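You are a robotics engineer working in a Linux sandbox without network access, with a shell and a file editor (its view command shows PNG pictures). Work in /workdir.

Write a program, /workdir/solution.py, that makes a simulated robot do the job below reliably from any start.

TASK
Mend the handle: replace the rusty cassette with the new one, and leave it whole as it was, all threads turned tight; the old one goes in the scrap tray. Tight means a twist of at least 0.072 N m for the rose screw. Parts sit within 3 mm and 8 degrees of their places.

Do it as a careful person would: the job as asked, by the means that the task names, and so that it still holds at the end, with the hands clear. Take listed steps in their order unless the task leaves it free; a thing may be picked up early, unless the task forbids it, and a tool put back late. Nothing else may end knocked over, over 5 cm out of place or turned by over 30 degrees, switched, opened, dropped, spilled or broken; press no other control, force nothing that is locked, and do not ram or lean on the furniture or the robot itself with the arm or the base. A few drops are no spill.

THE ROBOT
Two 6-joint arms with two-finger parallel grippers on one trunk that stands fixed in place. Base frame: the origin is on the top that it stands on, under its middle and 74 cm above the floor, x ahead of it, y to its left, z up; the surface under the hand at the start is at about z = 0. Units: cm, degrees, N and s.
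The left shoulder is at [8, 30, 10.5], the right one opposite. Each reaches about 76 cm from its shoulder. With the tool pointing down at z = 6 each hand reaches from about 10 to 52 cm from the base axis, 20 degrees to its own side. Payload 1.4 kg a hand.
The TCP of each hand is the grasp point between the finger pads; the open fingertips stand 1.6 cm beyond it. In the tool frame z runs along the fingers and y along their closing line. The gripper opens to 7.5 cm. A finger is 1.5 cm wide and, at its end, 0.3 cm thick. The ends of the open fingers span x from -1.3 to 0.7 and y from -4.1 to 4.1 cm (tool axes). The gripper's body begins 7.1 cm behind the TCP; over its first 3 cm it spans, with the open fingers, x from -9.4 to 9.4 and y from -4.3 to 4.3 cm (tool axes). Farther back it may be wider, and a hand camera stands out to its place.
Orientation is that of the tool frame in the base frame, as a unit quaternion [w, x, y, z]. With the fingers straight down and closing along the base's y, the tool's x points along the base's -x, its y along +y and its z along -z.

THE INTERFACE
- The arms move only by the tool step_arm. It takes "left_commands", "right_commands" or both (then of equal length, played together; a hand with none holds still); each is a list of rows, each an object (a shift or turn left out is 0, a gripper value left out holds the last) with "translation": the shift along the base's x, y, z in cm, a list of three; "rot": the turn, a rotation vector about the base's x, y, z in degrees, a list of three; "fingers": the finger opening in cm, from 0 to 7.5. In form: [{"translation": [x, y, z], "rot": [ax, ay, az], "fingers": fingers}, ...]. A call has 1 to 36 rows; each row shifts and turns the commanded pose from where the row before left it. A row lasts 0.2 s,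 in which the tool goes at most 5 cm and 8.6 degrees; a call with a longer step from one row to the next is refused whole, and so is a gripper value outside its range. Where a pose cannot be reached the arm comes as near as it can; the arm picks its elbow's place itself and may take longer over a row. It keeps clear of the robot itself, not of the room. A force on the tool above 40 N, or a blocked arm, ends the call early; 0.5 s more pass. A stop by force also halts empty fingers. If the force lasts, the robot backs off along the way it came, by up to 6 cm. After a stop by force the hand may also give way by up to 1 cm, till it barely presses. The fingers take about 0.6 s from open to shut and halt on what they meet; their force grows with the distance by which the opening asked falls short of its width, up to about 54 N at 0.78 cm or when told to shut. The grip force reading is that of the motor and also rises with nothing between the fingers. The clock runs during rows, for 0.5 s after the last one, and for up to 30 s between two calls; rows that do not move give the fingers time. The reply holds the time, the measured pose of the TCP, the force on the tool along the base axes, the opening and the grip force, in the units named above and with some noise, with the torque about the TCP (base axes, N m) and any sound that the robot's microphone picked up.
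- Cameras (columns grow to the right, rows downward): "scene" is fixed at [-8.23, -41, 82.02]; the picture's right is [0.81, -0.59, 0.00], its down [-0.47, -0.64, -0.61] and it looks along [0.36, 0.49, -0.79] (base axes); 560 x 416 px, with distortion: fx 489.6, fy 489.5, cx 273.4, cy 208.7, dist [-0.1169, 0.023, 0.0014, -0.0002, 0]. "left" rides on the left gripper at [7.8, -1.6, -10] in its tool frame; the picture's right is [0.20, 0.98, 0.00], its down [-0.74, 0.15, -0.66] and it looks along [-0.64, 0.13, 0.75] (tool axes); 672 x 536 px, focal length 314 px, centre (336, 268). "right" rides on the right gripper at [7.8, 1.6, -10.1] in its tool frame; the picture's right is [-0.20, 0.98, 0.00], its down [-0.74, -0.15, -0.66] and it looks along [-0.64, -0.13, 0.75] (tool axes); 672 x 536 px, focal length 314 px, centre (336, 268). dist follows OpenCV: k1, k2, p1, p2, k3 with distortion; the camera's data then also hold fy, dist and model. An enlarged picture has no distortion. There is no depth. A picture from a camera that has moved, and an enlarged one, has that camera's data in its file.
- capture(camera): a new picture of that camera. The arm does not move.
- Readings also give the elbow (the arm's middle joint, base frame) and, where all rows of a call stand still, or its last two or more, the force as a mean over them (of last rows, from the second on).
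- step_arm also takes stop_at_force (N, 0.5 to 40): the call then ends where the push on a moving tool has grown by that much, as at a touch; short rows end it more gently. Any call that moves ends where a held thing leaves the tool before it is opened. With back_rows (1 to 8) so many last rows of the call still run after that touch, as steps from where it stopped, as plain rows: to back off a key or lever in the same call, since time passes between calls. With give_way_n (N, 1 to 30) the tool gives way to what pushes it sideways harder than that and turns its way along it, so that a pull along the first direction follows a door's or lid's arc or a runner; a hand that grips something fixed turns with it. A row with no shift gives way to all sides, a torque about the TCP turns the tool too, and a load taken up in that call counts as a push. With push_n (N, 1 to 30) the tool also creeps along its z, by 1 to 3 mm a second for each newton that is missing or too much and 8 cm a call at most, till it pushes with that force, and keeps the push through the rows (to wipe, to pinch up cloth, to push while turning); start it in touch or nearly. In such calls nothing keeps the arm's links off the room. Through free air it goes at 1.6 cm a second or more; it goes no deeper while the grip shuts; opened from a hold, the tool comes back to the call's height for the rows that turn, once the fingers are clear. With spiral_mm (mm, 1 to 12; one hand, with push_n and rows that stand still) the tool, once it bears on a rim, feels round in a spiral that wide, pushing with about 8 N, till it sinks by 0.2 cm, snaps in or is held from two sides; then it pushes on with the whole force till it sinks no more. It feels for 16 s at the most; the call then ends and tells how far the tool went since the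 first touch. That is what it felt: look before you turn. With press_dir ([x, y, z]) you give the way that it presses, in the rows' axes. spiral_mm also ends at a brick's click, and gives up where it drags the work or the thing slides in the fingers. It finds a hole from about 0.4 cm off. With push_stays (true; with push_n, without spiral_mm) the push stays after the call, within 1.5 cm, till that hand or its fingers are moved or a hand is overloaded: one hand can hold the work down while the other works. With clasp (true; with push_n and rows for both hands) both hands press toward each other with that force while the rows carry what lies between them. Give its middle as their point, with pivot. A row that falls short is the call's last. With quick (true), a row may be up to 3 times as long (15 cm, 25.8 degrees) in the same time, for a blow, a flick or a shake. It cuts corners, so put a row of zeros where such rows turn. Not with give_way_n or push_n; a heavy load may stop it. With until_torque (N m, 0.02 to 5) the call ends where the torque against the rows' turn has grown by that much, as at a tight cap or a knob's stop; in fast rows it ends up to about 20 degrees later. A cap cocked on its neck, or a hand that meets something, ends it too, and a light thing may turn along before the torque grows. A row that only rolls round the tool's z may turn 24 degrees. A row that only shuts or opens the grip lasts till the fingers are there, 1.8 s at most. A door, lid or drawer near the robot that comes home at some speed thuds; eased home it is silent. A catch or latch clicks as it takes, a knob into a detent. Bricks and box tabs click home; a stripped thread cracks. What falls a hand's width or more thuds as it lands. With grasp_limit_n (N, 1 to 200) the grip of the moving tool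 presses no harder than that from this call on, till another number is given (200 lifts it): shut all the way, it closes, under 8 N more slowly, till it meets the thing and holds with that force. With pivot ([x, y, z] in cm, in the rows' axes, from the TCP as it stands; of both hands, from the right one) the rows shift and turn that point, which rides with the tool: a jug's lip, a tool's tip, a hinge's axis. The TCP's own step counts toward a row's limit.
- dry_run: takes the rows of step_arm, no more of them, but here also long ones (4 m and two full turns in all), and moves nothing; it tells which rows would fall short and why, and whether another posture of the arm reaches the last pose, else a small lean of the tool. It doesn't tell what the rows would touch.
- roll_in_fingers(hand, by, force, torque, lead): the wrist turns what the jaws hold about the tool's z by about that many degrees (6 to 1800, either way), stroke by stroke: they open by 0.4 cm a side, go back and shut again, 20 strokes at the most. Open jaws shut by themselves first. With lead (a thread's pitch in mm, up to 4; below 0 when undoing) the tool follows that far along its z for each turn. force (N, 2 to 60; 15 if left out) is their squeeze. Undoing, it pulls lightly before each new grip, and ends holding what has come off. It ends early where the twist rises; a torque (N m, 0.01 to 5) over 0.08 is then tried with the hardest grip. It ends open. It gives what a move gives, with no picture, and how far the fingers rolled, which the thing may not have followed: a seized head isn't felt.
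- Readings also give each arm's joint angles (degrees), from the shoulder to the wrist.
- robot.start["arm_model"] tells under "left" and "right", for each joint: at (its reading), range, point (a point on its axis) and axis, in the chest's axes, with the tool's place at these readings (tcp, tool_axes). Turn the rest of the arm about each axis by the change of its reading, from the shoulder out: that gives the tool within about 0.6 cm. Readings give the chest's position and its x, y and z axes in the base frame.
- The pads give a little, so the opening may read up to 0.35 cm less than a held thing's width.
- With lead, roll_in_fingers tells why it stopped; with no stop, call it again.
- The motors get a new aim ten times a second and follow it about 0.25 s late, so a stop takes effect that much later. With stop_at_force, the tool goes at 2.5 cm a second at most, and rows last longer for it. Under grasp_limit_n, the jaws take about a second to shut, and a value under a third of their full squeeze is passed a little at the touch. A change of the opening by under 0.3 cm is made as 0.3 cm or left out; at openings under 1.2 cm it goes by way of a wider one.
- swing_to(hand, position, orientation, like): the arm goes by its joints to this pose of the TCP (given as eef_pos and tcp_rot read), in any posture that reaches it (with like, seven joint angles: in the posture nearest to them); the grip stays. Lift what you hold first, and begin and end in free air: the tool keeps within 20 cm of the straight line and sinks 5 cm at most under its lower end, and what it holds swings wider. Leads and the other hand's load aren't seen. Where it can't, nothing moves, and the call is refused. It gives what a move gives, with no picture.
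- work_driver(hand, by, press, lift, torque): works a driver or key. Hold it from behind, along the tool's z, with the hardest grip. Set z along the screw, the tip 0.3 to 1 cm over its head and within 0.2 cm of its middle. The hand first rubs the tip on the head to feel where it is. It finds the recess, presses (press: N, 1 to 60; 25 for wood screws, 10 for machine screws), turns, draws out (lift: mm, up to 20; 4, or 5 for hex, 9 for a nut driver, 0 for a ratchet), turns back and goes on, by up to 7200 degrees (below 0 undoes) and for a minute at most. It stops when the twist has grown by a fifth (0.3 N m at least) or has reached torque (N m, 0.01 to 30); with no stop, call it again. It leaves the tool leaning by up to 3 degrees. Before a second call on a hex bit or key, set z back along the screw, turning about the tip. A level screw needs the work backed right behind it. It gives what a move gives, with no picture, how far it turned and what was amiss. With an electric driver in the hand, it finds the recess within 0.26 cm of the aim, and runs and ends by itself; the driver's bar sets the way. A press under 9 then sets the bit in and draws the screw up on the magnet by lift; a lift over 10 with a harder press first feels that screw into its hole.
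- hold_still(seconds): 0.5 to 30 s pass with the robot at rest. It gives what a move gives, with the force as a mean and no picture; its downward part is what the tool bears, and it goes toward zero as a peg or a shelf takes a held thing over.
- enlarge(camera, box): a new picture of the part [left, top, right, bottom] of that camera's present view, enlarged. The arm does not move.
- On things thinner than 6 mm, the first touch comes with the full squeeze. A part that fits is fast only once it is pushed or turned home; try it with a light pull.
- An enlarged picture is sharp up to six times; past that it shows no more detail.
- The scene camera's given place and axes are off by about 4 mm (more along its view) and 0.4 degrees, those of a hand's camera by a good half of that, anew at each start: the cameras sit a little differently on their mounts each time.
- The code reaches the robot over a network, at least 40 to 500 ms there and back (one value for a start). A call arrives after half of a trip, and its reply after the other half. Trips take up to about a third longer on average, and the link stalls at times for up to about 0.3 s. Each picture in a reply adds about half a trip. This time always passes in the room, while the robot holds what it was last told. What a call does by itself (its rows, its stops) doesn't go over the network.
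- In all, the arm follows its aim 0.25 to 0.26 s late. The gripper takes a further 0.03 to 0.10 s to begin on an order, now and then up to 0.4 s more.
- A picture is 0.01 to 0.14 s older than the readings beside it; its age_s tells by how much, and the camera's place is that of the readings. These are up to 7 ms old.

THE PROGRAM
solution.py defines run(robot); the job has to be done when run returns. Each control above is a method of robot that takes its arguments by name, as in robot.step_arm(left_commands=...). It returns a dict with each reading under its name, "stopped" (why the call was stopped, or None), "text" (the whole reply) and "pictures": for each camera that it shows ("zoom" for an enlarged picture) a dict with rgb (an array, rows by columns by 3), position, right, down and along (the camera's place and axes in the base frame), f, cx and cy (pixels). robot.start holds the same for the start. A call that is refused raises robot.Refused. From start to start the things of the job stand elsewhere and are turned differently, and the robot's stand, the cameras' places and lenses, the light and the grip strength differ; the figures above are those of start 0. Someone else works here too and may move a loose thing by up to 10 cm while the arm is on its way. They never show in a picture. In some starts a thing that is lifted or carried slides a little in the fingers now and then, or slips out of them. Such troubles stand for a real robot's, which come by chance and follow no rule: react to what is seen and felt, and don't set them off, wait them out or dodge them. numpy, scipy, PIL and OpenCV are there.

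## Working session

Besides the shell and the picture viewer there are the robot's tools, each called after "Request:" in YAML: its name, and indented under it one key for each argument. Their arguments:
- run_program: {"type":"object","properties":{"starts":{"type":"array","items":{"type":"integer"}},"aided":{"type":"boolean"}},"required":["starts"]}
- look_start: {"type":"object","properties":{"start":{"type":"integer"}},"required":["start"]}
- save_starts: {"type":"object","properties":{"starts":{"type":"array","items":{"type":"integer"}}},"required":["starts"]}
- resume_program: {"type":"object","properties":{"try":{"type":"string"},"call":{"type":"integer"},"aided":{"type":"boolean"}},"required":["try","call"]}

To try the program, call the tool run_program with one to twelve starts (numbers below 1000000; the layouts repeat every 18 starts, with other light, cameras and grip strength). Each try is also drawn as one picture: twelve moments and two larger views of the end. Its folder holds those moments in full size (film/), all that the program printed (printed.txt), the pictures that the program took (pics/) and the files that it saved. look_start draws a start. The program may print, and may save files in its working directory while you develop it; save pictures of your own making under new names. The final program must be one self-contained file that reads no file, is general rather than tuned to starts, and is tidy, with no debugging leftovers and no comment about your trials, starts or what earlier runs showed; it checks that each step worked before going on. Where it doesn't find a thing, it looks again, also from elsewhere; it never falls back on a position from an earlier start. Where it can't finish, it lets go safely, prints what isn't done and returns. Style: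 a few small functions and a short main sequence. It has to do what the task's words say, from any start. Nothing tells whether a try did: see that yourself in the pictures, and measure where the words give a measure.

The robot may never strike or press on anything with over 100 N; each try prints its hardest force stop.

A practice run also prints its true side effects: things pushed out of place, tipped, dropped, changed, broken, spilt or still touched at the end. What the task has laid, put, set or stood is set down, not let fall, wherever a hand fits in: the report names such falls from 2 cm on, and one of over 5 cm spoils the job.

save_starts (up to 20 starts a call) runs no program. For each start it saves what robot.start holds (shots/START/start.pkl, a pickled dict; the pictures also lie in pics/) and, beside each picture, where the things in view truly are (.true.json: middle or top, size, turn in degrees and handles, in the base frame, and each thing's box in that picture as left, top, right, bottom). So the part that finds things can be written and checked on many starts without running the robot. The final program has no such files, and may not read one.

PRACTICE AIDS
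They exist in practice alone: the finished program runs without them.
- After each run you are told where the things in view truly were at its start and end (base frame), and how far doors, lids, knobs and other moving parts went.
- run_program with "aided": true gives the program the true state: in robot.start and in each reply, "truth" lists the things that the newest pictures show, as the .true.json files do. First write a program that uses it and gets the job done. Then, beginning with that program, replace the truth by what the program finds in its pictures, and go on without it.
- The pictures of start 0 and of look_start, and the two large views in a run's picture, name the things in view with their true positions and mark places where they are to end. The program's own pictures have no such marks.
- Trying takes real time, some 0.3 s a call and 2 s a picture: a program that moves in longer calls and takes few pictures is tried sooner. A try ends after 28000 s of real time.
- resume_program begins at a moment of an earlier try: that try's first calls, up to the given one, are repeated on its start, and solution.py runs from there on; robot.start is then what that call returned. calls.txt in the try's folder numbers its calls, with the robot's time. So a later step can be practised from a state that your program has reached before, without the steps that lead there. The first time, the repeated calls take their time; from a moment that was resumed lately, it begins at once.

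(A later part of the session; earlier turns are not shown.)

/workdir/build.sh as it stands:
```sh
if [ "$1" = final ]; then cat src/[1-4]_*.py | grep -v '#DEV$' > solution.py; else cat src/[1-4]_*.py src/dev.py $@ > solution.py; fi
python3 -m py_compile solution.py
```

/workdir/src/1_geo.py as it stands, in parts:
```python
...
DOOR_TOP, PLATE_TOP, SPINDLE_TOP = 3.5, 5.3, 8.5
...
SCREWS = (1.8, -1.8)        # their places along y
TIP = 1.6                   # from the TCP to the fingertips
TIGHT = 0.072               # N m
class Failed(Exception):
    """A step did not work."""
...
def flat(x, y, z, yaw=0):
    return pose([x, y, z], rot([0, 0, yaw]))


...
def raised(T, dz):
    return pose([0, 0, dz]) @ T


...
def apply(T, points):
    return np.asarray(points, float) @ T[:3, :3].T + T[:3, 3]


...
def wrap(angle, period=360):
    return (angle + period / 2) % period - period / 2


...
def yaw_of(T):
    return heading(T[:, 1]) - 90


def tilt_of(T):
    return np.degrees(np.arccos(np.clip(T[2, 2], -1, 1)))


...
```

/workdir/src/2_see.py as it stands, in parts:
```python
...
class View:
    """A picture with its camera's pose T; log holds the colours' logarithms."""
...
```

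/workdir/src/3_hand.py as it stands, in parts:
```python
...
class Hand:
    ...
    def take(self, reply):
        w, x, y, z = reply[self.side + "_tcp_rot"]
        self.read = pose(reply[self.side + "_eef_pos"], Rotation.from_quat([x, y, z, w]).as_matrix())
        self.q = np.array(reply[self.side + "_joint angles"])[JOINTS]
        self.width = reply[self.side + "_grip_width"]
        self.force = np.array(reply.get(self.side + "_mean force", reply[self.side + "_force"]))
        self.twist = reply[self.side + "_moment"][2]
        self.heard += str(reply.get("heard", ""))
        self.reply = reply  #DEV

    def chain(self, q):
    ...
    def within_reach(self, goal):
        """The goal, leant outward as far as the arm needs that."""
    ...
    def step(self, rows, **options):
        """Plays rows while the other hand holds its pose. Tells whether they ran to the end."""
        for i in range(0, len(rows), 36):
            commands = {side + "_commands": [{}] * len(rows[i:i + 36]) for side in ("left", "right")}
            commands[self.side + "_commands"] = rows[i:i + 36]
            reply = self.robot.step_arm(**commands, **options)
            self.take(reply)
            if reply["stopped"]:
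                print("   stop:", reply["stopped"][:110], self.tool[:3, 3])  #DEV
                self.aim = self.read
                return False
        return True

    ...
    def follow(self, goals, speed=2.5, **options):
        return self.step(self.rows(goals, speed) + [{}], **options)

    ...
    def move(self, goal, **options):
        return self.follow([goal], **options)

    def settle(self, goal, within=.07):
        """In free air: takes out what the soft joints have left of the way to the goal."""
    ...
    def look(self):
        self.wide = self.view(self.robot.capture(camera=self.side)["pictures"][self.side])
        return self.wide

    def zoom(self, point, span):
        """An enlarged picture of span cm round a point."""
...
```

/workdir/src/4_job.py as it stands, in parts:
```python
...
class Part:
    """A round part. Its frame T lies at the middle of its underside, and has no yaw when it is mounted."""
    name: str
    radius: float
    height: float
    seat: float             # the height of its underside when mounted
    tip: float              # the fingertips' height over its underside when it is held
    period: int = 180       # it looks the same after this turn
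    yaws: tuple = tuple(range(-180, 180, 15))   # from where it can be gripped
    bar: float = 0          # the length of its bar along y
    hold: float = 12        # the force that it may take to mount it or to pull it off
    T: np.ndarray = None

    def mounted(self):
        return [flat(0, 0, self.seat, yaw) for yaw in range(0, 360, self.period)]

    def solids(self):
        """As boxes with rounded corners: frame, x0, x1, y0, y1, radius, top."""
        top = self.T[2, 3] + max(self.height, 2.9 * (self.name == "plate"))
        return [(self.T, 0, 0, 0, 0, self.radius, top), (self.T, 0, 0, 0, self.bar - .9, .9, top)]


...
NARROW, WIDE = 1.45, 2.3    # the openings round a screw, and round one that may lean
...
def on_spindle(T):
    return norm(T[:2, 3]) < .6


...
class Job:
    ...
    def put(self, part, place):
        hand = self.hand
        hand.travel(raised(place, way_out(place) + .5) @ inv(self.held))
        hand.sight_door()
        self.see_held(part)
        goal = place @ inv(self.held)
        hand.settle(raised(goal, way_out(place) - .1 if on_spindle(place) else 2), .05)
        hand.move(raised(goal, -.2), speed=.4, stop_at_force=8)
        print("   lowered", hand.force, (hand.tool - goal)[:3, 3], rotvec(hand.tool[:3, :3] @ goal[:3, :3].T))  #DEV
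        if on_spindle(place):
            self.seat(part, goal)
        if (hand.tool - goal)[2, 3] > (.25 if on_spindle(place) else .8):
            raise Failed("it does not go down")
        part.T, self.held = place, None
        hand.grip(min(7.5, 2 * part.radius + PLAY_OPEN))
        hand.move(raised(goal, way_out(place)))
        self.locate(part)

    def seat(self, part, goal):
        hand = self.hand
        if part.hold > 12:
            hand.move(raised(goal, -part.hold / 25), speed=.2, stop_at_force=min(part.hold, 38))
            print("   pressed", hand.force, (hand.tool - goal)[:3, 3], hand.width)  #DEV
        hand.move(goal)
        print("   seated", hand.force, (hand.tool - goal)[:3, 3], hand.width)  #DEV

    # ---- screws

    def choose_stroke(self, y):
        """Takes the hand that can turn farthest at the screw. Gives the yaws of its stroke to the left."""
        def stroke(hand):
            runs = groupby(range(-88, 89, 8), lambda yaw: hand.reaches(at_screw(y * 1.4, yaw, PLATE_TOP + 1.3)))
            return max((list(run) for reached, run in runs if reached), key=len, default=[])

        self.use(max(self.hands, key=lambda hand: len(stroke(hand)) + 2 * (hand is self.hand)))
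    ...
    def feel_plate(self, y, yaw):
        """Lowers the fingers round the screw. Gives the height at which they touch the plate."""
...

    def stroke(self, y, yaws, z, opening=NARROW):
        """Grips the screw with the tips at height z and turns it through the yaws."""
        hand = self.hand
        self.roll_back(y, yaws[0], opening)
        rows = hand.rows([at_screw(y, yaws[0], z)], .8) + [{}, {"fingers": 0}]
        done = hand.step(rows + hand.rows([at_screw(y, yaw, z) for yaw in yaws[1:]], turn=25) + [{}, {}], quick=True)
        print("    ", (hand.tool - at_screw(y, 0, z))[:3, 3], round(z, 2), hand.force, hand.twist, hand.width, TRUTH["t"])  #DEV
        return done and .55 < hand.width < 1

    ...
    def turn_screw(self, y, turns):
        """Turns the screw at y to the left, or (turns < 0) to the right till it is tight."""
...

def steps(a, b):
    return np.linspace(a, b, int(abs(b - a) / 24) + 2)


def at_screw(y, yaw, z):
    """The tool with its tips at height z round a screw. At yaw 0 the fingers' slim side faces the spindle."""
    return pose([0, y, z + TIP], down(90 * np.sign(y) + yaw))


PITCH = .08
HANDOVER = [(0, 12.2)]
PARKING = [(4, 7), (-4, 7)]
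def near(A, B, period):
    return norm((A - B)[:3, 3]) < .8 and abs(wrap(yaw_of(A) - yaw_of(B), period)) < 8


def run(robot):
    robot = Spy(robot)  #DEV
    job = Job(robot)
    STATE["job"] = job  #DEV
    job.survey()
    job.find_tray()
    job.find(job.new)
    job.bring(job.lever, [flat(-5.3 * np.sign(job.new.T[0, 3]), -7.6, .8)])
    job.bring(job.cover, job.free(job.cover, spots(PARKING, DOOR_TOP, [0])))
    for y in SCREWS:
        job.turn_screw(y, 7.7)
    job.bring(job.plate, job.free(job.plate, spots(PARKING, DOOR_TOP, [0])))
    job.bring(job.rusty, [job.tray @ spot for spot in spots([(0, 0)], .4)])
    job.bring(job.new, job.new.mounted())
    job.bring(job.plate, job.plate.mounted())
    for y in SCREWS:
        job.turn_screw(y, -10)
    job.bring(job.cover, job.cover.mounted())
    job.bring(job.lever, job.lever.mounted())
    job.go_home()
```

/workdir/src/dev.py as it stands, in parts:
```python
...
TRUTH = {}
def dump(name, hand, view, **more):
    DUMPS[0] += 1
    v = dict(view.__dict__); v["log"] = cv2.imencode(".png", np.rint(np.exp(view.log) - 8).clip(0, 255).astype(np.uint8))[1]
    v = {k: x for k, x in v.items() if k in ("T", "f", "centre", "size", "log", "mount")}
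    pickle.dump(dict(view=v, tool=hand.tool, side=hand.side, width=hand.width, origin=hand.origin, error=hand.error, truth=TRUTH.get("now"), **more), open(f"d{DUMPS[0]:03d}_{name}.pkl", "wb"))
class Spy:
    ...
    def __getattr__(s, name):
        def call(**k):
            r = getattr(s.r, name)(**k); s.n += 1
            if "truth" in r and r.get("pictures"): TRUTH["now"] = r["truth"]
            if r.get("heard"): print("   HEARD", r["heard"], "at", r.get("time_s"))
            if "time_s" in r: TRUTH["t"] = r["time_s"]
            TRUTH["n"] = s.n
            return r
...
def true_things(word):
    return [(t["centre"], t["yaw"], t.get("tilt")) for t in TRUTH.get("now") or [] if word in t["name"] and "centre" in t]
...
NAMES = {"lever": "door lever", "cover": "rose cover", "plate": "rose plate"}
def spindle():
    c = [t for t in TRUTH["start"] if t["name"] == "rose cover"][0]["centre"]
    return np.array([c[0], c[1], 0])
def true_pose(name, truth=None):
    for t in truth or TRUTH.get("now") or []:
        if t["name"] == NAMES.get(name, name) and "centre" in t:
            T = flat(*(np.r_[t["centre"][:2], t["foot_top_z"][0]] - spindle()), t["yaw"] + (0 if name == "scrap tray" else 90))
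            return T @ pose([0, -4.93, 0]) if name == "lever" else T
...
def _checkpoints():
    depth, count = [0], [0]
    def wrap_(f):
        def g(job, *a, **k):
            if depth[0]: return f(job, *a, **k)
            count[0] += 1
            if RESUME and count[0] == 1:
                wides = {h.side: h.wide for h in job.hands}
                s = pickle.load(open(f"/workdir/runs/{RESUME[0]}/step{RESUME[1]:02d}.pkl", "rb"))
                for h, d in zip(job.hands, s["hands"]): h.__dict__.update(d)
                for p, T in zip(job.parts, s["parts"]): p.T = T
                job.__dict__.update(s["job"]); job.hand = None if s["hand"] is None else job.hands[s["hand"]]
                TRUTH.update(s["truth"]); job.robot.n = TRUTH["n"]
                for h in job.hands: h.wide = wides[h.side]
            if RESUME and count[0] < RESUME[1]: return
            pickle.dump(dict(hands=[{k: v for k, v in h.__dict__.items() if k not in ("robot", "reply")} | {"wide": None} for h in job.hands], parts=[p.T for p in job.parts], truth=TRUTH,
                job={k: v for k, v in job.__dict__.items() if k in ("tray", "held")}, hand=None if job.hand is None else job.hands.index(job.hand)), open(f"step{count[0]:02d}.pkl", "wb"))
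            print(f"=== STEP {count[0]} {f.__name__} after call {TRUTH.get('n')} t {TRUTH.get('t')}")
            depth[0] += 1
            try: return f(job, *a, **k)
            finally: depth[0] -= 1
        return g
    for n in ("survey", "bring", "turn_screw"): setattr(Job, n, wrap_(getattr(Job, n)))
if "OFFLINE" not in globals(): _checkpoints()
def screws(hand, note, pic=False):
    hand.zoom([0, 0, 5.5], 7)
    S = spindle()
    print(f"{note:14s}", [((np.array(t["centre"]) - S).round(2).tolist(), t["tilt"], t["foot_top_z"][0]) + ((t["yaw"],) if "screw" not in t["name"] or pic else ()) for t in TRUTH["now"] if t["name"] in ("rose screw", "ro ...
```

```bash
cd /workdir && python3 - <<'E'
s=open('src/4_job.py').read()
a=s.index('    def stroke(self'); b=s.index('def steps(a, b)')
s=s[:a]+'''    def stroke(self, y, yaws, z, opening=NARROW, pace=25, **options):
        """Grips the screw with the tips at height z and turns it through the yaws. Tells whether it held it."""
        hand = self.hand
        self.roll_back(y, yaws[0], opening)
        rows = hand.rows([at_screw(y, yaws[0], z)], .8) + [{}, {"fingers": 0}]
        turn = [at_screw(y, yaw, z) for yaw in yaws[1:]]
        if pace > 8:
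            hand.step(rows + hand.rows(turn, turn=pace) + [{}], quick=True)
        elif hand.step(rows + [{}]):
            hand.step(hand.rows(turn, turn=pace) + [{}], **options)
        print("    ", (hand.tool - at_screw(y, 0, z))[:3, 3], round(z, 2), hand.force, hand.twist, hand.width, TRUTH["t"])  #DEV
        return .55 < hand.width < 1

    def roll_back(self, y, yaw, opening=NARROW):
        """Lets go and turns to the yaw, above the screw and away from the spindle."""
        hand, above = self.hand, PLATE_TOP + 1.3
        yaws, goal = steps(wrap(yaw_of(hand.tool) - 90 * np.sign(y)), yaw), at_screw(y, yaw, above)
        rows = [{"fingers": max(hand.width, NARROW)}] + hand.rows([at_screw(y * 1.05, yaws[0], above)]) + [{}]
        rows += hand.rows([at_screw(y * 1.4, yaw, above) for yaw in yaws[1:]], turn=25)
        hand.step(rows + hand.rows([goal]) + [{"fingers": opening}], quick=True)
        print("  | back", (hand.tool - goal)[:3, 3], hand.force, end="")  #DEV
        if norm((hand.tool - goal)[:3, 3]) > .2:
            hand.settle(goal, .1)

    def spin(self, y, yaws, level, out, turns):
        """Turns a screw that stands out by so many turns. After a missed grip it starts from square on."""
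        way, misses = np.sign(yaws[-1] - yaws[0]), 0
        while turns > 0:
            stroke = yaws[np.argmax(abs(yaws) < 52):] if out < .3 or misses else yaws
            if self.stroke(y, stroke, level + np.clip(PITCH * out, 0, .3)):
                turns, out, misses = turns - np.ptp(stroke) / 360, out + way * np.ptp(stroke) / 360, 0
            elif (misses := misses + 1) > 2:
                raise Failed("the fingers have lost the screw")

    def leave_screw(self, y, yaws):
        self.roll_back(y, square_on(yaws))
        way = [self.hand.within_reach(at_screw(y * 1.4, square_on(yaws), z)) for z in (7, 10)]
        self.hand.follow(way, stop_at_force=15)
        dump("screwed", self.hand, self.hand.look()); screws(self.hand, "after", True)  #DEV

    def undo(self, y, turns=THREAD + 1.1):
        yaws = self.choose_stroke(y)
        print("SCREW", y, self.hand.side, yaws[0], yaws[-1], TRUTH.get("t"), "call", TRUTH.get("n"))  #DEV
        self.spin(y, yaws, self.feel_plate(y, square_on(yaws)), 0, turns)
        self.leave_screw(y, yaws)

    def tighten(self, y):
        """Stands the loose screw up in its thread, runs it down, and turns on till the fingers slip."""
        yaws = self.choose_stroke(y)[::-1]
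        print("SCREW", y, self.hand.side, yaws[0], yaws[-1], TRUTH.get("t"), "call", TRUTH.get("n"))  #DEV
        level = self.feel_plate(y, square_on(yaws))
        for _ in range(3):
            self.stroke(y, steps(square_on(yaws), yaws[abs(yaws).argmax()]), level + .3, WIDE)
            screws(self.hand, "stood")  #DEV
        self.spin(y, yaws, level, THREAD - .3, THREAD - 1)
        firm, stops = yaws[np.argmax(abs(yaws) < 52):], 0
        for _ in range(int(4 * 360 / np.ptp(firm))):
            held = self.stroke(y, firm, level + .05, pace=8, until_torque=1.6 * TIGHT)
            stops = stops + 1 if held and self.hand.stopped else 0
            screws(self.hand, f"stops {stops}", True)  #DEV
            if stops == 2:
                break
        else:
            raise Failed("the screw does not get tight")
        self.stroke(y, firm[:4], level + .05, pace=5)
        self.leave_screw(y, yaws)


def square_on(yaws):
    return np.clip(0, yaws.min(), yaws.max())


'''+s[b:]
a=s.index('    def seat(self'); b=s.index('    # ---- screws')
s=s[:a]+'''    def snap_home(self, goal):
        """Presses harder and harder till the part is heard to snap."""
        hand = self.hand
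        hand.heard = ""
        for depth in np.arange(1, 3, .3):
            pressed = hand.move(raised(goal, -depth), speed=.2)
            print("   pressed", hand.force, (hand.tool - goal)[:3, 3], hand.width)  #DEV
            if "snap" in hand.heard or not pressed:
                break
        hand.move(raised(hand.tool, .1))
        if "snap" not in hand.heard:
            raise Failed("it does not snap home")

'''+s[b:]
s=s.replace('''        if on_spindle(place):
            self.seat(part, goal)
        if (hand.tool - goal)[2, 3] > (.25 if on_spindle(place) else .8):
            raise Failed("it does not go down")
''','''        if (hand.tool - goal)[2, 3] > (.8 if part.snaps or not on_spindle(place) else .25):
            raise Failed("it does not go down")
        if part.snaps and on_spindle(place):
            self.snap_home(goal)
        else:
            hand.move(raised(goal, max(0, (hand.tool - goal)[2, 3])))
''')
s=s.replace('''    hold: float = 12        # the force that it may take to mount it or to pull it off
''','''    snaps: bool = False     # it is a push fit
''').replace('hold=45','snaps=True').replace('hold=25','snaps=True')
s=s.replace('job.turn_screw(y, 7.7)','job.undo(y)').replace('job.turn_screw(y, -10)','job.tighten(y)')
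s=s.replace('PITCH = .08\n','')
open('src/4_job.py','w').write(s)
s=open('src/1_geo.py').read()
s=s.replace('TIP = 1.6 ','PITCH, THREAD = .08, 6.6    # a screw\'s rise a turn, and its turns from tight to loose\nTIP = 1.6 ')
open('src/1_geo.py','w').write(s)
s=open('src/3_hand.py').read()
s=s.replace('''        self.heard += str(reply.get("heard", ""))
''','''        self.heard += str(reply.get("heard", ""))
        self.stopped = reply.get("stopped")
''').replace('''            if reply["stopped"]:
                print("   stop:", reply["stopped"][:110]''','''            if self.stopped:
                print("   stop:", reply["stopped"][:80]''')
open('src/3_hand.py','w').write(s)
s=open('src/dev.py').read()
s=s.replace('("survey", "bring", "turn_screw")','("survey", "bring", "undo", "tighten")')
s=s.replace('''TRUTH["now"] = r["truth"]''','''TRUTH["now"] = r["truth"]; TRUTH.setdefault("last", {t["name"]: t for t in TRUTH["start"] or []}).update({t["name"]: t for t in r["truth"]})''')
open('src/dev.py','w').write(s)
E
cat > stub.py <<'E'
def _same(T, E, period): return T @ flat(0, 0, 0, period * round(wrap(yaw_of(E) - yaw_of(T)) / period))
def _locate(self, part):
    wide = self.hand.look()
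    T = true_pose(part.name)
    dump("wide", self.hand, wide, part=part.name, T=part.T, true=T)
    view = self.hand.zoom(apply(part.T, [0, part.bar / 4, part.height / 2]), 8 + part.bar / 2)
    dump("locate", self.hand, view, part=part.name, T=part.T, true=T)
    print("   locate", part.name, part.T[:3, 3], round(yaw_of(part.T)), None if T is None else (T[:3, 3], round(yaw_of(T))), true_things(NAMES.get(part.name, part.name)))
    if T is not None and not near(T, part.T, part.period): print("   !!!! MOVED")
    if T is not None and not on_spindle(part.T): part.T = _same(T, part.T, part.period)
def _held(self, part):
    E = self.hand.tool @ self.held
    view = self.hand.zoom(apply(E, [0, part.bar / 4, part.height / 2]), 8 + part.bar / 2)
    T = true_pose(part.name)
    dump("held", self.hand, view, part=part.name, T=E, true=T)
    print("   held", part.name, E[:3, 3], round(yaw_of(E)), round(tilt_of(E)), None if T is None else (T[:3, 3], round(yaw_of(T))), true_things(NAMES.get(part.name, part.name)), self.hand.width)
    if T is not None and norm((T - E)[:3, 3]) > .35:
        print("   !!!! SLID")
        if norm((T - E)[:3, 3]) < 2: self.held = inv(self.hand.tool) @ _same(T, E, part.period)
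def _find(self, part):
    for k in range(2):
        dump("scene", self.hand, View(self.robot.capture(camera="scene")["pictures"]["scene"]))
    part.T = true_pose(part.name, list(TRUTH["last"].values()))
    print("find", part.T)
def _tray(self): self.tray = true_pose("scrap tray", list(TRUTH["last"].values()))
Job.locate, Job.see_held, Job.find, Job.find_tray = _locate, _held, _find, _tray
E
sh build.sh stub.py
```

```text
(no output)
```

Request:
run_program:
  starts: [0,1,2,3,4,6,7,9,10,12,13,16]
  aided: true

```text
start 0: the program crashed; ended at 47 s after 31 calls; force stops 0; side effects: none; picture: runs/027_start0/film.png
truly, at the start (base frame, cm): rose cover middle [23.0, -12.5, 4.8], turned -90.0 degrees; door lever middle [23.0, -7.6, 8.1], turned -90.0 degrees; handle scrap top [33.6, 15.8, 0.4], turned -76.0 degrees; scrap tray middle [33.6, 15.8, 1.1], turned -76.0 degrees; door handle leaflet middle [54.1, 4.1, 13.3], turned -96.0 degrees; cross screwdriver middle [12.7, 7.0, 1.5], turned -109.0 degrees
truly, at the end (base frame, cm): new cassette middle [25.3, -23.7, 0.5], turned 161.0 degrees; rose plate middle [23.0, -12.5, 4.9], turned -90.0 degrees; rose cover middle [23.0, -12.5, 4.8], turned -90.0 degrees; door lever middle [23.0, -7.4, 6.7], turned -90.0 degrees; handle scrap top [33.6, 15.8, 0.4], turned -76.0 degrees; scrap tray middle [33.6, 15.8, 1.1], turned -76.0 degrees; cross screwdriver middle [12.7, 7.0, 1.5], turned -109.0 degrees; door handle leaflet middle [54.1, 4.1, 13.3], turned -96.0 degrees
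=== STEP 1 survey after call None t None
door [ 22.7 -11.9   0. ] []
   door left 4 of 4 0.4 [-0.17  0.71 -0.66] [ 1.09 -0.23  0.52]
   door left 4 of 4 0.4 [ 0.01  0.01 -0.04] [ 0.01 -0.28  0.01]
   door left 3 of 3 1.9 [0.05 0.02 0.04] [ 0.45 -0.18  0.36]
   door right 4 of 4 0.5 [-0.35 -0.06  0.2 ] [-2.05  0.55  0.56]
   door right 3 of 3 5.7 [ 0.18  0.11 -0.22] [-0.32 -0.26 -0.25]
   door right 4 of 4 2.3 [ 0.    0.18 -0.02] [0.21 0.   0.22]
find [[ -0.33   0.95   0.     2.3 ]
 [ -0.95  -0.33   0.   -11.2 ]
 [  0.     0.     1.     0.  ]
 [  0.     0.     0.     1.  ]]
=== STEP 2 bring after call 19 t 29.0
PLAN lever right yaw 90 -> 90 lean 0 [-5.3 -7.6  0.8] 29.0 call 19
   door right 4 of 4 2.7 [ 0.04 -0.13 -0.08] [ 0.18 -0.02 -0.21]
   locate lever [0.  0.  6.1] 0 (array([ 0.  , -0.03,  6.1 ]), 0) [([23.0, -7.6, 8.1], -90.0, 0)]
   gripped 2.02 [ 0.11 -0.07  0.16] [-0.03  0.08  0.02]
   HEARD pop at 46.6
   stop: stopped in row 5 (right hand): the held thing left the tool; the commanded pose  [-0.05 -0.04 12.54]
lever: it does not come up
Traceback (most recent call last):
  File "solution.py", line 868, in run
    job.bring(job.lever, [flat(-5.3 * np.sign(job.new.T[0, 3]), -7.6, .8)])
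    ~~~~~~~~~^^^^^^^^^^^^^^^^^^^^^^^^^^^^^^^^^^^^^^^^^^^^^^^^^^^^^^^^^^^^^^
  File "solution.py", line 933, in g
    try: return f(job, *a, **k)
                ~^^^^^^^^^^^^^^
  File "solution.py", line 677, in bring
    if not self.pick(part, G):
           ~~~~~~~~~^^^^^^^^^
  File "solution.py", line 705, in pick
    raise Failed("it does not come up")
<run_path>.Failed: it does not come up

start 1: the program crashed; ended at 404 s after 234 calls; force stops 0; side effects: none; picture: runs/027_start1/film.png
truly, at the start (base frame, cm): new cassette middle [22.5, -20.5, 0.5], turned 69.0 degrees; rose cover middle [28.0, -2.5, 4.8], turned -90.0 degrees; door lever middle [28.0, 2.4, 8.1], turned -90.0 degrees; handle scrap top [38.5, 27.8, 0.4], turned -76.0 degrees; scrap tray middle [38.5, 27.8, 1.1], turned -76.0 degrees; cross screwdriver middle [19.6, 22.6, 1.5], turned -113.0 degrees; door handle leaflet middle [57.5, -4.6, 13.3], turned -97.0 degrees
truly, at the end (base frame, cm): new cassette middle [22.4, -20.6, 0.5], turned 67.0 degrees; rose plate middle [32.1, 4.5, 3.9], turned -90.0 degrees; rose screw middle [32.0, 6.4, 5.0], turned -169.0 degrees; rose cover middle [24.0, 4.4, 4.8], turned -90.0 degrees; door lever middle [33.3, -5.3, 2.8], turned -90.0 degrees; rusty cassette middle [38.6, 27.8, 0.9], turned -46.0 degrees; handle scrap top [38.5, 27.8, 0.4], turned -76.0 degrees; scrap tray middle [38.5, 27.8, 1.1], turned -76.0 degrees; cross screwdriver middle [19.6, 22.6, 1.5], turned -113.0 degrees; door handle leaflet middle [57.5, -4.6, 13.3], turned -97.0 degrees
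, 0. , 4.5]), 0) [([28.0, -2.5, 4.9], -90.0, 0)]
   gripped 4.84 [-0.33 -0.49  0.64] [-0.    0.05  0.02]
   lifted 4.84 [-0.2  1.8 -0.3] [-0.1  -0.01  0.15]
   door left 4 of 4 1.6 [ 0.07 -0.06  0.08] [-0.21  0.02  0.  ]
   held plate [4.12 7.04 6.99] 0 0 (array([4.1, 7.1, 7.1]), 0) [([32.1, 4.6, 7.5], -90.0, 0)] 4.84
   lowered [-0.4 -0.1  0.4] [ 0.01 -0.02  0.04] [-0.02 -0.14  0.02]
   locate plate [4.  7.  3.5] 0 (array([4.1, 7. , 3.5]), 0) [([32.1, 4.5, 3.9], -90.0, 0)]
=== STEP 7 bring after call 197 t 364.6
PLAN rusty cassette left yaw -45 -> -1 lean 0 [10.5 30.3  0.4] 364.6 call 197
   door left 4 of 4 0.6 [ 0.03  0.04 -0.04] [ 0.05 -0.06 -0.  ]
   locate rusty cassette [0.  0.  3.5] 0 (array([0. , 0. , 3.5]), 0) [([28.0, -2.5, 4.0], -90.0, 0)]
   gripped 4.76 [0.15 0.   0.41] [ 0.01 -0.07 -0.05]
   lifted 4.76 [-0.8  1.3 -1.1] [-0.01  0.01 -0.03]
   door NOT SEEN left 0
   held rusty cassette [10.44 30.33  4.09] 44 0 (array([10.6, 30.4,  4.4]), 44) [([38.6, 27.9, 4.9], -46.0, 1)] 4.76
   !!!! SLID
   stop: stopped in row 7 (left hand): the force on the tool changed by as much as was as [10.41 30.29  1.98]
   lowered [-0.1 -0.2  1.1] [0.08 0.06 0.04] [ 0.   -0.   -0.11]
   locate rusty cassette [10.5 30.3  0.4] 44 (array([10.6, 30.3,  0.4]), 44) [([38.6, 27.8, 0.9], -46.0, 0)]
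=== STEP 8 bring after call 221 t 389.9
PLAN new cassette right yaw 24 -> 45 lean 0 [0.  0.  3.5] 389.9 call 221
   door right 2 of 2 1.9 [ 0.21 -0.02  0.15] [ 0.09 -0.02 -0.12]
   locate new cassette [ -5.5 -18.    0. ] -201 (array([ -5.5, -18. ,   0. ]), -201) [([22.5, -20.5, 0.5], 69.0, 0)]
   gripped 4.74 [ 0.08 -0.09  0.16] [-0.02  0.03 -0.  ]
   stop: stopped in row 5 (right hand): the held thing left the tool; the commanded pose  [ -5.38 -18.07   4.95]
new cassette: it does not come up
Traceback (most recent call last):
  File "solution.py", line 874, in run
    job.bring(job.new, job.new.mounted())
    ~~~~~~~~~^^^^^^^^^^^^^^^^^^^^^^^^^^^^
  File "solution.py", line 933, in g
    try: return f(job, *a, **k)
                ~^^^^^^^^^^^^^^
  File "solution.py", line 677, in bring
    if not self.pick(part, G):
           ~~~~~~~~~^^^^^^^^^
  File "solution.py", line 705, in pick
    raise Failed("it does not come up")
<run_path>.Failed: it does not come up

start 2: the program ran to its end; ended at 1064 s after 484 calls; force stops 0; side effects: none; picture: runs/027_start2/film.png
truly, at the start (base frame, cm): new cassette middle [36.4, -33.1, 0.5], turned 167.0 degrees; rose cover middle [33.0, -22.5, 4.8], turned -90.0 degrees; door lever middle [33.0, -17.6, 8.1], turned -90.0 degrees; handle scrap top [49.9, 2.8, 0.4], turned -82.0 degrees; cross screwdriver middle [32.1, 7.4, 1.5], turned -118.0 degrees; door handle leaflet middle [67.3, -19.7, 13.3], turned -91.0 degrees; scrap tray middle [49.9, 2.8, 1.1], turned -82.0 degrees
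truly, at the end (base frame, cm): rose cover middle [33.0, -22.5, 4.8], turned -90.0 degrees; door lever middle [33.1, -17.6, 8.1], turned -91.0 degrees; rusty cassette middle [49.9, 2.8, 0.9], turned -82.0 degrees; handle scrap top [49.9, 2.8, 0.4], turned -82.0 degrees; cross screwdriver middle [32.1, 7.4, 1.5], turned -118.0 degrees; door handle leaflet middle [67.3, -19.7, 13.3], turned -91.0 degrees; scrap tray middle [49.9, 2.8, 1.1], turned -82.0 degrees
, 4.0], 0, 3.5, -89.0), ([0.0, 0.0, 4.9], 0, 4.5, -95.0), ([0.0, 1.8, 4.2], 0, 2.8, 150.0), ([0.0, -1.8, 4.2], 0, 2.8, 155.0)] [-1.5  1.3  0.9]
  | back [-0.01 -0.05  0.06] [-0.2  0.1 -1.5]     [-0.02  0.08  0.07] 5.57 [0.8 0.7 1.1] 0.07 0.73 974.6
  | back [-0.07  0.01  0.04] [-1.6 -0.3 -0.2]after          [([0.0, 0.0, 4.0], 0, 3.5, -89.0), ([0.0, 0.0, 4.9], 0, 4.5, -95.0), ([0.0, 1.8, 4.2], 0, 2.8, 150.0), ([0.0, -1.8, 4.2], 0, 2.8, 147.0)] [-0.6  0.2  0. ]
=== STEP 12 bring after call 433 t 979.6
PLAN cover right yaw 75 -> 75 lean 0 [0.  0.  3.5] 979.6 call 433
   door right 3 of 3 1.1 [ 0.05 -0.06 -0.02] [-0.14 -0.03  0.03]
   locate cover [-4.   7.   3.5] 0 (array([2.7, 9.3, 3.5]), -5) [([35.7, -13.2, 4.8], -95.0, 0)]
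   !!!! MOVED
PLAN cover right yaw 70 -> 75 lean 0 [0.  0.  3.5] 987.5 call 437
   door right 3 of 3 0.2 [-0.01 -0.   -0.02] [-0.03 -0.03  0.05]
   locate cover [2.7 9.3 3.5] -5 (array([2.7, 9.3, 3.5]), -5) [([35.7, -13.2, 4.8], -95.0, 0)]
   gripped 5.59 [ 0.56 -0.15  0.14] [0.03 0.01 0.02]
   lifted 5.59 [-0.4  0.  -0.5] [ 0.07 -0.06  0.24]
   door right 4 of 4 0.2 [0.01 0.01 0.  ] [ 0.02 -0.03 -0.07]
   held cover [ 0.   -0.04  9.44] 0 0 (array([0. , 0. , 9.5]), 0) [([33.0, -22.5, 10.8], -90.0, 0)] 5.59
   stop: stopped in row 15 (right hand): the force on the tool changed by as much as was  [ 0.04 -0.07  6.04]
   lowered [-0.2  0.8 -0.5] [ 0.04 -0.07  0.04] [ 0.25 -0.03 -0.19]
   HEARD snap at 1018.5
   pressed [ 2.   2.5 22.8] [-0.02 -0.03 -0.3 ] 5.59
   locate cover [0.  0.  3.5] 0 (array([0. , 0. , 3.5]), 0) [([33.0, -22.5, 4.8], -90.0, 0)]
=== STEP 13 bring after call 460 t 1023.7
PLAN lever right yaw 90 -> 90 lean 0 [0.  0.  6.1] 1023.7 call 460
   door right 3 of 3 0.4 [0.02 0.03 0.02] [ 0.04 -0.04 -0.07]
   locate lever [-5.3  -7.53  0.8 ] 0 (array([-5.3 , -7.53,  0.8 ]), 0) [([27.7, -25.1, 2.8], -90.0, 0)]
   gripped 2.02 [-0.96  0.56  1.47] [0.01 0.03 0.04]
   lifted 2.02 [ 0.   0.7 -2.1] [0.09 0.15 0.27]
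   door right 3 of 3 0.2 [ 0.   -0.02 -0.01] [-0.02  0.   -0.08]
   held lever [-0.14  0.11  9.39] 0 0 (array([-0.19,  0.07,  9.4 ]), -1) [([32.9, -17.5, 11.4], -91.0, 0)] 2.02
   stop: stopped in row 9 (right hand): the force on the tool changed by as much as was a [ 0.   -0.01  9.75]
   lowered [0.6 0.7 0.7] [ 0.   -0.01  0.05] [ 0.08 -0.3  -0.18]
   HEARD snap at 1053.1
   pressed [ 0.3  5.1 22.1] [-0.04 -0.09 -0.28] 2.02
   locate lever [0.  0.  6.1] 0 (array([ 0.01, -0.03,  6.1 ]), -1) [([33.1, -17.6, 8.1], -91.0, 0)]

start 3: the program ran to its end; ended at 942 s after 492 calls; force stops 0; side effects: none; picture: runs/027_start3/film.png
truly, at the start (base frame, cm): new cassette middle [31.5, -44.4, 0.5], turned -88.0 degrees; rose cover middle [23.0, -17.5, 4.8], turned -90.0 degrees; door lever middle [23.0, -12.6, 8.1], turned -90.0 degrees; scrap tray middle [31.2, 17.5, 1.1], turned -98.0 degrees; door handle leaflet middle [53.7, -8.4, 13.3], turned -101.0 degrees; cross screwdriver middle [11.0, 10.6, 1.5], turned -94.0 degrees
truly, at the end (base frame, cm): rose cover middle [23.0, -17.5, 4.8], turned -90.0 degrees; door lever middle [23.0, -12.6, 8.1], turned -90.0 degrees; rusty cassette middle [31.7, 17.1, 0.9], turned -39.0 degrees; handle scrap top [31.2, 17.5, 0.4], turned -98.0 degrees; scrap tray middle [31.2, 17.5, 1.1], turned -98.0 degrees; door handle leaflet middle [53.7, -8.4, 13.3], turned -101.0 degrees; cross screwdriver middle [11.0, 10.6, 1.5], turned -94.0 degrees
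.05] 5.32 [0.1 1.1 0.5] 0.0 0.73 861.4
stops 1        [([0.0, 0.0, 4.0], 0, 3.5, -90.0), ([0.0, 0.0, 4.9], 0, 4.5, -91.0), ([0.0, 1.8, 4.3], 0, 2.8, -146.0), ([0.0, -1.8, 4.3], 0, 2.8, -153.0)] [0.1 1.1 0.5]
  | back [-0.1  -0.02 -0.02] [-0.2  0.   0.1]   stop: stopped in row 3 (right hand): the torque grew by the amount asked; the commande [-0.03 -1.67  7.  ]
     [-0.03  0.13  0.08] 5.32 [-1.   1.2 -0.1] -0.08 0.74 867.2
stops 2        [([0.0, 0.0, 4.0], 0, 3.5, -90.0), ([0.0, 0.0, 4.9], 0, 4.5, -91.0), ([0.0, 1.8, 4.3], 0, 2.8, -146.0), ([0.0, -1.8, 4.3], 0, 2.8, -151.0)] [-1.   1.2 -0.1]
  | back [-0.07 -0.16 -0.03] [-0.6 -0.6  0. ]     [0.02 0.05 0.1 ] 5.32 [-0.3 -0.4  3.5] -0.03 0.73 874.6
  | back [-0.07 -0.05 -0.04] [-0.3  0.7 -0.1]after          [([0.0, 0.0, 4.0], 0, 3.5, -90.0), ([0.0, 0.0, 4.9], 0, 4.5, -91.0), ([0.0, 1.8, 4.3], 0, 2.8, -146.0), ([0.0, -1.8, 4.3], 0, 2.8, -157.0)] [-0.4 -0.1 -0.1]
=== STEP 12 bring after call 445 t 879.2
PLAN cover right yaw 75 -> 75 lean 0 [0.  0.  3.5] 879.2 call 445
   door right 3 of 3 0.6 [ 0.02 -0.02 -0.02] [-0.08 -0.01  0.08]
   locate cover [-3.9  7.   3.5] 0 (array([-3.9,  7. ,  3.5]), 0) [([19.1, -10.5, 4.8], -90.0, 0)]
   gripped 5.58 [ 0.43  0.37 -0.07] [-0.01 -0.01 -0.  ]
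   lifted 5.58 [ 0.5 -0.1 -0.3] [-0.08 -0.02  0.11]
   door right 4 of 4 0.2 [-0.    0.01 -0.01] [ 0.04  0.   -0.08]
   held cover [0.03 0.02 9.31] 0 1 (array([0. , 0. , 9.4]), 0) [([23.0, -17.5, 10.7], -90.0, 0)] 5.57
   lowered [-0.1 -0.2  6. ] [-0.04  0.01  0.03] [-0.16 -0.04 -0.06]
   HEARD snap at 905.7
   pressed [ 3.4  3.  24.9] [-0.19 -0.13 -0.3 ] 5.57
   locate cover [0.  0.  3.5] 0 (array([0. , 0. , 3.5]), 0) [([23.0, -17.5, 4.8], -90.0, 0)]
=== STEP 13 bring after call 467 t 909.7
PLAN lever right yaw 90 -> 90 lean 0 [0.  0.  6.1] 909.7 call 467
   door right 3 of 3 0.3 [-0.    0.04  0.01] [ 0.04 -0.02  0.01]
   locate lever [-5.4  -7.53  0.8 ] 0 (array([-5.4 , -7.53,  0.8 ]), 0) [([17.6, -20.1, 2.8], -90.0, 0)]
   gripped 2.02 [0.09 0.48 0.42] [-0.03 -0.02  0.03]
   lifted 2.02 [-0.3  0.  -2. ] [0.02 0.01 0.12]
   door right 3 of 3 0.3 [ 0.   -0.01 -0.02] [-0.02 -0.   -0.1 ]
   held lever [ 0.04 -0.02  9.36] 0 0 (array([ 0.1 , -0.13,  9.5 ]), 0) [([23.1, -12.7, 11.5], -90.0, 0)] 2.02
   lowered [0.6 2.  6.3] [-0.01  0.02  0.02] [ 0.26 -0.29  0.14]
   HEARD snap at 934.0
   pressed [-0.6  4.3 23.8] [-0.15 -0.07 -0.29] 2.02
   locate lever [0.  0.  6.1] 0 (array([ 0.  , -0.03,  6.1 ]), 0) [([23.0, -12.6, 8.1], -90.0, 0)]

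start 4: the program ran to its end; ended at 1029 s after 540 calls; force stops 0; side effects: none; picture: runs/027_start4/film.png
truly, at the start (base frame, cm): new cassette middle [13.8, -6.8, 0.5], turned -51.0 degrees; rose cover middle [28.0, -2.5, 4.8], turned -90.0 degrees; door lever middle [28.0, 2.4, 8.1], turned -90.0 degrees; handle scrap top [36.3, 20.9, 0.4], turned -111.0 degrees; scrap tray middle [36.3, 20.9, 1.1], turned -111.0 degrees; cross screwdriver middle [21.3, 31.2, 1.5], turned -109.0 degrees; door handle leaflet middle [57.9, 0.4, 13.3], turned -80.0 degrees
truly, at the end (base frame, cm): new cassette middle [28.0, -2.5, 4.0], turned -92.0 degrees; rose plate middle [28.0, -2.5, 4.9], turned -90.0 degrees; rose screw middle [28.0, -0.7, 4.3], turned 30.0 degrees; rose screw middle [28.0, -4.3, 4.3], turned -76.0 degrees; rose cover middle [28.0, -2.5, 4.8], turned -90.0 degrees; door lever middle [28.0, 2.4, 8.1], turned -90.0 degrees; rusty cassette middle [36.3, 21.1, 0.9], turned -111.0 degrees; scrap tray middle [36.3, 20.9, 1.1], turned -111.0 degrees; cross screwdriver middle [21.3, 31.2, 1.5], turned -109.0 degrees; door handle leaflet middle [57.9, 0.4, 13.3], turned -80.0 degrees
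, ([0.0, -1.8, 4.3], 0, 2.8, -74.0)] [-0.5  2.8  0.7]
  | back [ 0.05  0.09 -0.15] [ 0.3 -1.3 -0.4]   stop: stopped in row 3 (left hand): the torque grew by the amount asked; the commanded [-0.09 -1.65  6.98]
     [-0.09  0.15 -0.04] 5.42 [-0.5  1.7  0. ] -0.01 0.75 942.9
stops 2        [([0.0, 0.0, 4.0], 0, 3.5, -92.0), ([0.0, 0.0, 4.9], 0, 4.5, -90.0), ([0.0, 1.8, 4.3], 0, 2.8, 30.0), ([0.0, -1.8, 4.3], 0, 2.8, -74.0)] [-0.5  1.7  0. ]
  | back [-0.09 -0.04 -0.03] [ 0.6 -0.7  0.4]     [ 0.02  0.04 -0.  ] 5.42 [ 0.7 -0.6  0.2] 0.1 0.78 951.1
  | back [ 0.02 -0.08  0.01] [ 0.7  0.6 -0.2]after          [([0.0, 0.0, 4.0], 0, 3.5, -92.0), ([0.0, 0.0, 4.9], 0, 4.5, -90.0), ([0.0, 1.8, 4.3], 0, 2.8, 30.0), ([0.0, -1.8, 4.3], 0, 2.8, -76.0)] [ 0.5 -2.7  0.9]
=== STEP 12 bring after call 486 t 956.0
PLAN cover right yaw 75 -> 75 lean 0 [0.  0.  3.5] 956.0 call 486
   door right 3 of 3 1.1 [ 0.01 -0.03 -0.04] [-0.09  0.05  0.05]
   locate cover [-4.   7.   3.5] 0 (array([-4. ,  7. ,  3.5]), 0) [([24.0, 4.5, 4.8], -90.0, 0)]
   gripped 5.58 [ 0.09 -0.47 -0.11] [ 0.    0.04 -0.01]
   lifted 5.58 [ 0.  -2.5 -1.3] [-0.14  0.    0.15]
   door right 3 of 3 1.2 [ 0.04  0.01 -0.02] [-0.06  0.04 -0.13]
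   held cover [-0.17  0.12  9.34] 0 0 (array([-0.2,  0.1,  9.4]), -1) [([27.8, -2.4, 10.7], -91.0, 0)] 5.58
   lowered [-0.1  1.2  0.3] [-0.01  0.05  0.11] [ 0.06 -0.15  0.01]
   pressed [ 1.8  2.2 13.1] [-0.03 -0.1  -0.17] 5.58
   HEARD snap at 990.8
   pressed [ 1.7  2.4 17.8] [-0.03 -0.06 -0.34] 5.58
   locate cover [0.  0.  3.5] 0 (array([0. , 0. , 3.5]), 0) [([28.0, -2.5, 4.8], -90.0, 0)]
=== STEP 13 bring after call 514 t 994.9
PLAN lever right yaw 90 -> 90 lean 0 [0.  0.  6.1] 994.9 call 514
   door right 3 of 3 1.2 [0.05 0.01 0.04] [ 0.13  0.08 -0.03]
   locate lever [ 5.4  -7.43  0.8 ] 0 (array([ 5.4 , -7.43,  0.8 ]), 0) [([33.4, -5.0, 2.8], -90.0, 0)]
   gripped 2.01 [0.33 0.13 1.28] [0.01 0.04 0.05]
   lifted 2.01 [-0.4 -0.7 -1. ] [-0.1   0.11  0.34]
   door right 3 of 3 1.2 [-0.06  0.02 -0.01] [0.06 0.15 0.04]
   held lever [-0.29 -0.09  9.15] 0 0 (array([-0.31, -0.03,  9.  ]), 1) [([27.6, 2.4, 11.0], -89.0, 1)] 2.01
   stop: stopped in row 9 (right hand): the force on the tool changed by as much as was a [ 0.01 -0.04  9.87]
   lowered [-0.4 -0.4 -1.4] [ 0.01 -0.04  0.17] [-0.36 -0.11 -0.01]
   HEARD snap at 1020.4
   pressed [ 1.8  3.1 19.7] [-0.01 -0.08 -0.12] 2.01
   locate lever [0.  0.  6.1] 0 (array([ 0.  , -0.03,  6.1 ]), 0) [([28.0, 2.4, 8.1], -90.0, 0)]

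start 6: the program crashed; ended at 212 s after 122 calls; force stops 0; side effects: none; picture: runs/027_start6/film.png
truly, at the start (base frame, cm): new cassette middle [45.7, -30.2, 0.5], turned 122.0 degrees; rose cover middle [33.0, -7.5, 4.8], turned -90.0 degrees; door lever middle [33.0, -2.6, 8.1], turned -90.0 degrees; handle scrap top [47.9, 10.0, 0.4], turned -84.0 degrees; cross screwdriver middle [21.7, 20.5, 1.5], turned -128.0 degrees; scrap tray middle [47.9, 10.0, 1.1], turned -84.0 degrees; door handle leaflet middle [68.7, -3.9, 13.3], turned -92.0 degrees
truly, at the end (base frame, cm): new cassette middle [45.7, -30.2, 0.5], turned 122.0 degrees; rose plate middle [33.0, -7.5, 4.9], turned -90.0 degrees; rose screw middle [33.0, -5.7, 4.7], turned -75.0 degrees; rose screw middle [33.0, -9.3, 4.2], turned -90.0 degrees; rose cover middle [29.0, -0.5, 4.8], turned -90.0 degrees; door lever middle [27.9, -10.1, 2.8], turned -90.0 degrees; rusty cassette middle [33.0, -7.5, 4.0], turned -90.0 degrees; handle scrap top [47.9, 10.0, 0.4], turned -84.0 degrees; cross screwdriver middle [21.7, 20.5, 1.5], turned -128.0 degrees; scrap tray middle [47.9, 10.0, 1.1], turned -84.0 degrees; door handle leaflet middle [68.7, -3.9, 13.3], turned -92.0 degrees
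-0.8]     [-0.07  0.07  0.21] 5.54 [0.  1.  5.1] 0.01 0.73 140.0
  | back [-0.07 -0.   -0.05] [0.3 1.2 0.6]     [-0.05  0.04  0.15] 5.58 [1.2 0.6 2.8] -0.02 0.73 146.4
  | back [ 0.16 -0.09  0.04] [0.8 2.  0.6]     [-0.1   0.04  0.24] 5.59 [-2.6  0.5  4.6] -0.02 0.77 152.7
  | back [ 0.04 -0.05  0.02] [0.8 1.1 0.9]     [-0.09  0.05  0.22] 5.59 [-1.4  0.7  1.6] -0.04 0.73 159.1
  | back [ 0.06 -0.09  0.05] [0.7 0.5 0.8]     [-0.06  0.02  0.3 ] 5.59 [-1.   0.1  5.9] -0.02 0.73 165.4
  | back [ 0.06 -0.09  0.05] [0.7 1.9 1. ]     [-0.02  0.02  0.29] 5.59 [-1.7  0.3  4. ] -0.01 0.77 171.6
  | back [ 0.08 -0.1   0.06] [0.3 1.9 0.9]     [-0.03  0.01  0.34] 5.59 [-1.7  0.8  5.5] 0.0 0.73 177.9
  | back [-0.03 -0.11  0.08] [-1.2 -1.  -0.8]     [-0.03 -0.    0.32] 5.59 [-1.3 -1.1  1.5] 0.01 0.73 184.2
  | back [ 0.07 -0.14  0.12] [1.8 2.1 0.6]     [-0.08 -0.01  0.38] 5.59 [-1.6  1.6  6.6] -0.02 0.73 190.7
  | back [ 0.04 -0.09  0.15] [ 0.6  1.3 -0.4]     [ 0.17 -0.09  0.28] 5.59 [-0.2  0.6  3. ] -0.03 0.73 197.1
  | back [ 0.05 -0.12  0.16] [ 0.8  0.4 -0.5]     [ 0.11 -0.01  0.02] 5.59 [0.  1.4 4.5] -0.01 0.77 206.3
  | back [-0.16 -0.12 -0.11] [0.4 0.5 0.5]after          [([12.7, -22.7, 0.5], 0, 0.0, 122.0), ([0.0, 0.0, 4.9], 0, 4.5, -90.0), ([0.0, 1.8, 4.7], 0, 3.3, -75.0), ([0.0, -1.8, 4.2], 0, 2.8, -90.0)] [-0.8 -0.8 -0.6]
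=== STEP 5 undo after call 122 t 211.7
SCREW -1.8 right 0.0 88.0 211.7 call 122
Traceback (most recent call last):
  File "solution.py", line 871, in run
    job.undo(y)
    ~~~~~~~~^^^
  File "solution.py", line 933, in g
    try: return f(job, *a, **k)
                ~^^^^^^^^^^^^^^
  File "solution.py", line 815, in undo
    self.spin(y, yaws, self.feel_plate(y, square_on(yaws)), 0, turns)
                       ~~~~~~~~~~~~~~~^^^^^^^^^^^^^^^^^^^^
  File "solution.py", line 759, in feel_plate
    hand.travel(at_screw(y, yaw, SPINDLE_TOP + 1.5), fingers=WIDE)
    ~~~~~~~~~~~^^^^^^^^^^^^^^^^^^^^^^^^^^^^^^^^^^^^^^^^^^^^^^^^^^^
  File "solution.py", line 406, in travel
    goals = [self.within_reach(goal)]
             ~~~~~~~~~~~~~~~~~^^^^^^
  File "solution.py", line 372, in within_reach
    raise Failed(f"the {self.side} hand cannot reach {goal[:3, 3].round(1)}")
<run_path>.Failed: the right hand cannot reach [ 0.  -1.8 11.6]

start 7: the program ran to its end; ended at 975 s after 501 calls; force stops 0; side effects: none; picture: runs/027_start7/film.png
truly, at the start (base frame, cm): new cassette middle [17.6, -20.1, 0.5], turned 5.0 degrees; rose cover middle [33.0, -7.5, 4.8], turned -90.0 degrees; door lever middle [33.0, -2.6, 8.1], turned -90.0 degrees; handle scrap top [45.1, 23.2, 0.4], turned -109.0 degrees; scrap tray middle [45.1, 23.2, 1.1], turned -109.0 degrees; cross screwdriver middle [18.9, 16.7, 1.5], turned -115.0 degrees; door handle leaflet middle [64.3, -7.8, 13.3], turned -86.0 degrees
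truly, at the end (base frame, cm): rose cover middle [33.0, -7.5, 4.8], turned -90.0 degrees; door lever middle [32.9, -2.6, 8.1], turned -89.0 degrees; rusty cassette middle [45.1, 23.2, 0.9], turned -49.0 degrees; handle scrap top [45.1, 23.2, 0.4], turned -109.0 degrees; scrap tray middle [45.1, 23.2, 1.1], turned -109.0 degrees; cross screwdriver middle [18.9, 16.7, 1.5], turned -115.0 degrees; door handle leaflet middle [64.3, -7.8, 13.3], turned -86.0 degrees
 commande [-0.   -1.84  7.14]
     [-0.   -0.04  0.1 ] 5.44 [-0.4 -1.  -0.9] -0.02 0.74 894.0
stops 2        [([0.0, 0.0, 4.0], 0, 3.5, 89.0), ([0.0, 0.0, 4.9], 0, 4.5, -90.0), ([0.0, 1.8, 4.3], 0, 2.8, -119.0), ([0.0, -1.8, 4.3], 0, 2.8, -171.0)] [-0.4 -1.  -0.9]
  | back [ 0.   -0.01  0.02] [-0.3 -1.2 -0.6]     [-0.07  0.04  0.02] 5.44 [-0.3 -0.4  1.9] 0.1 0.74 901.3
  | back [ 0.03 -0.1  -0.02] [ 0.8 -0.3 -0.3]after          [([0.0, 0.0, 4.0], 0, 3.5, 89.0), ([0.0, 0.0, 4.9], 0, 4.5, -90.0), ([0.0, 1.8, 4.3], 0, 2.8, -119.0), ([0.0, -1.8, 4.3], 0, 2.8, 175.0)] [-0.6 -0.1 -0.3]
=== STEP 12 bring after call 449 t 905.9
PLAN cover right yaw 75 -> 75 lean 0 [0.  0.  3.5] 905.9 call 449
   door right 3 of 3 2.4 [ 0.06 -0.09 -0.06] [-0.18 -0.02  0.  ]
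   locate cover [-3.9  6.9  3.5] 0 (array([1.2, 6.6, 3.5]), -4) [([34.2, -0.9, 4.8], -94.0, 0)]
   !!!! MOVED
PLAN cover right yaw 71 -> 75 lean 0 [0.  0.  3.5] 912.9 call 453
   door right 3 of 3 1.7 [ 0.08 -0.02 -0.05] [-0.06 -0.12 -0.11]
   locate cover [1.2 6.6 3.5] -4 (array([1.2, 6.6, 3.5]), -4) [([34.2, -0.9, 4.8], -94.0, 0)]
   gripped 5.57 [-0.37 -0.24  0.01] [-0.   -0.05 -0.02]
   lifted 5.57 [ 2.7  1.8 -0.5] [ 0.   -0.1   0.06]
   door right 3 of 3 0.8 [-0.06  0.01  0.02] [0.04 0.03 0.01]
   held cover [-0.01 -0.02  9.47] 0 0 (array([0. , 0.1, 9.5]), 0) [([33.0, -7.4, 10.8], -90.0, 0)] 5.57
   stop: stopped in row 15 (right hand): the force on the tool changed by as much as was  [-0.09 -0.01  6.05]
   lowered [-0.3  0.9  2. ] [-0.09 -0.01  0.05] [0.09 0.13 0.05]
   HEARD snap at 939.9
   pressed [ 3.1  3.  19.4] [-0.07 -0.05 -0.26] 5.57
   locate cover [0.  0.  3.5] 0 (array([0. , 0. , 3.5]), 0) [([33.0, -7.5, 4.8], -90.0, 0)]
=== STEP 13 bring after call 478 t 944.0
PLAN lever right yaw 89 -> 90 lean 0 [0.  0.  6.1] 944.0 call 478
   door right 3 of 3 0.9 [ 0.   -0.02  0.03] [ 0.11  0.08 -0.04]
   locate lever [ 5.41 -7.63  0.8 ] -1 (array([ 5.41, -7.63,  0.8 ]), -1) [([38.5, -10.2, 2.8], -91.0, 0)]
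   gripped 2.02 [0.28 0.35 1.35] [-0.04 -0.01  0.08]
   lifted 2.02 [ 1.1  0.4 -1. ] [-0.08 -0.11  0.25]
   door right 3 of 3 1.7 [-0.06  0.06 -0.03] [0.07 0.15 0.04]
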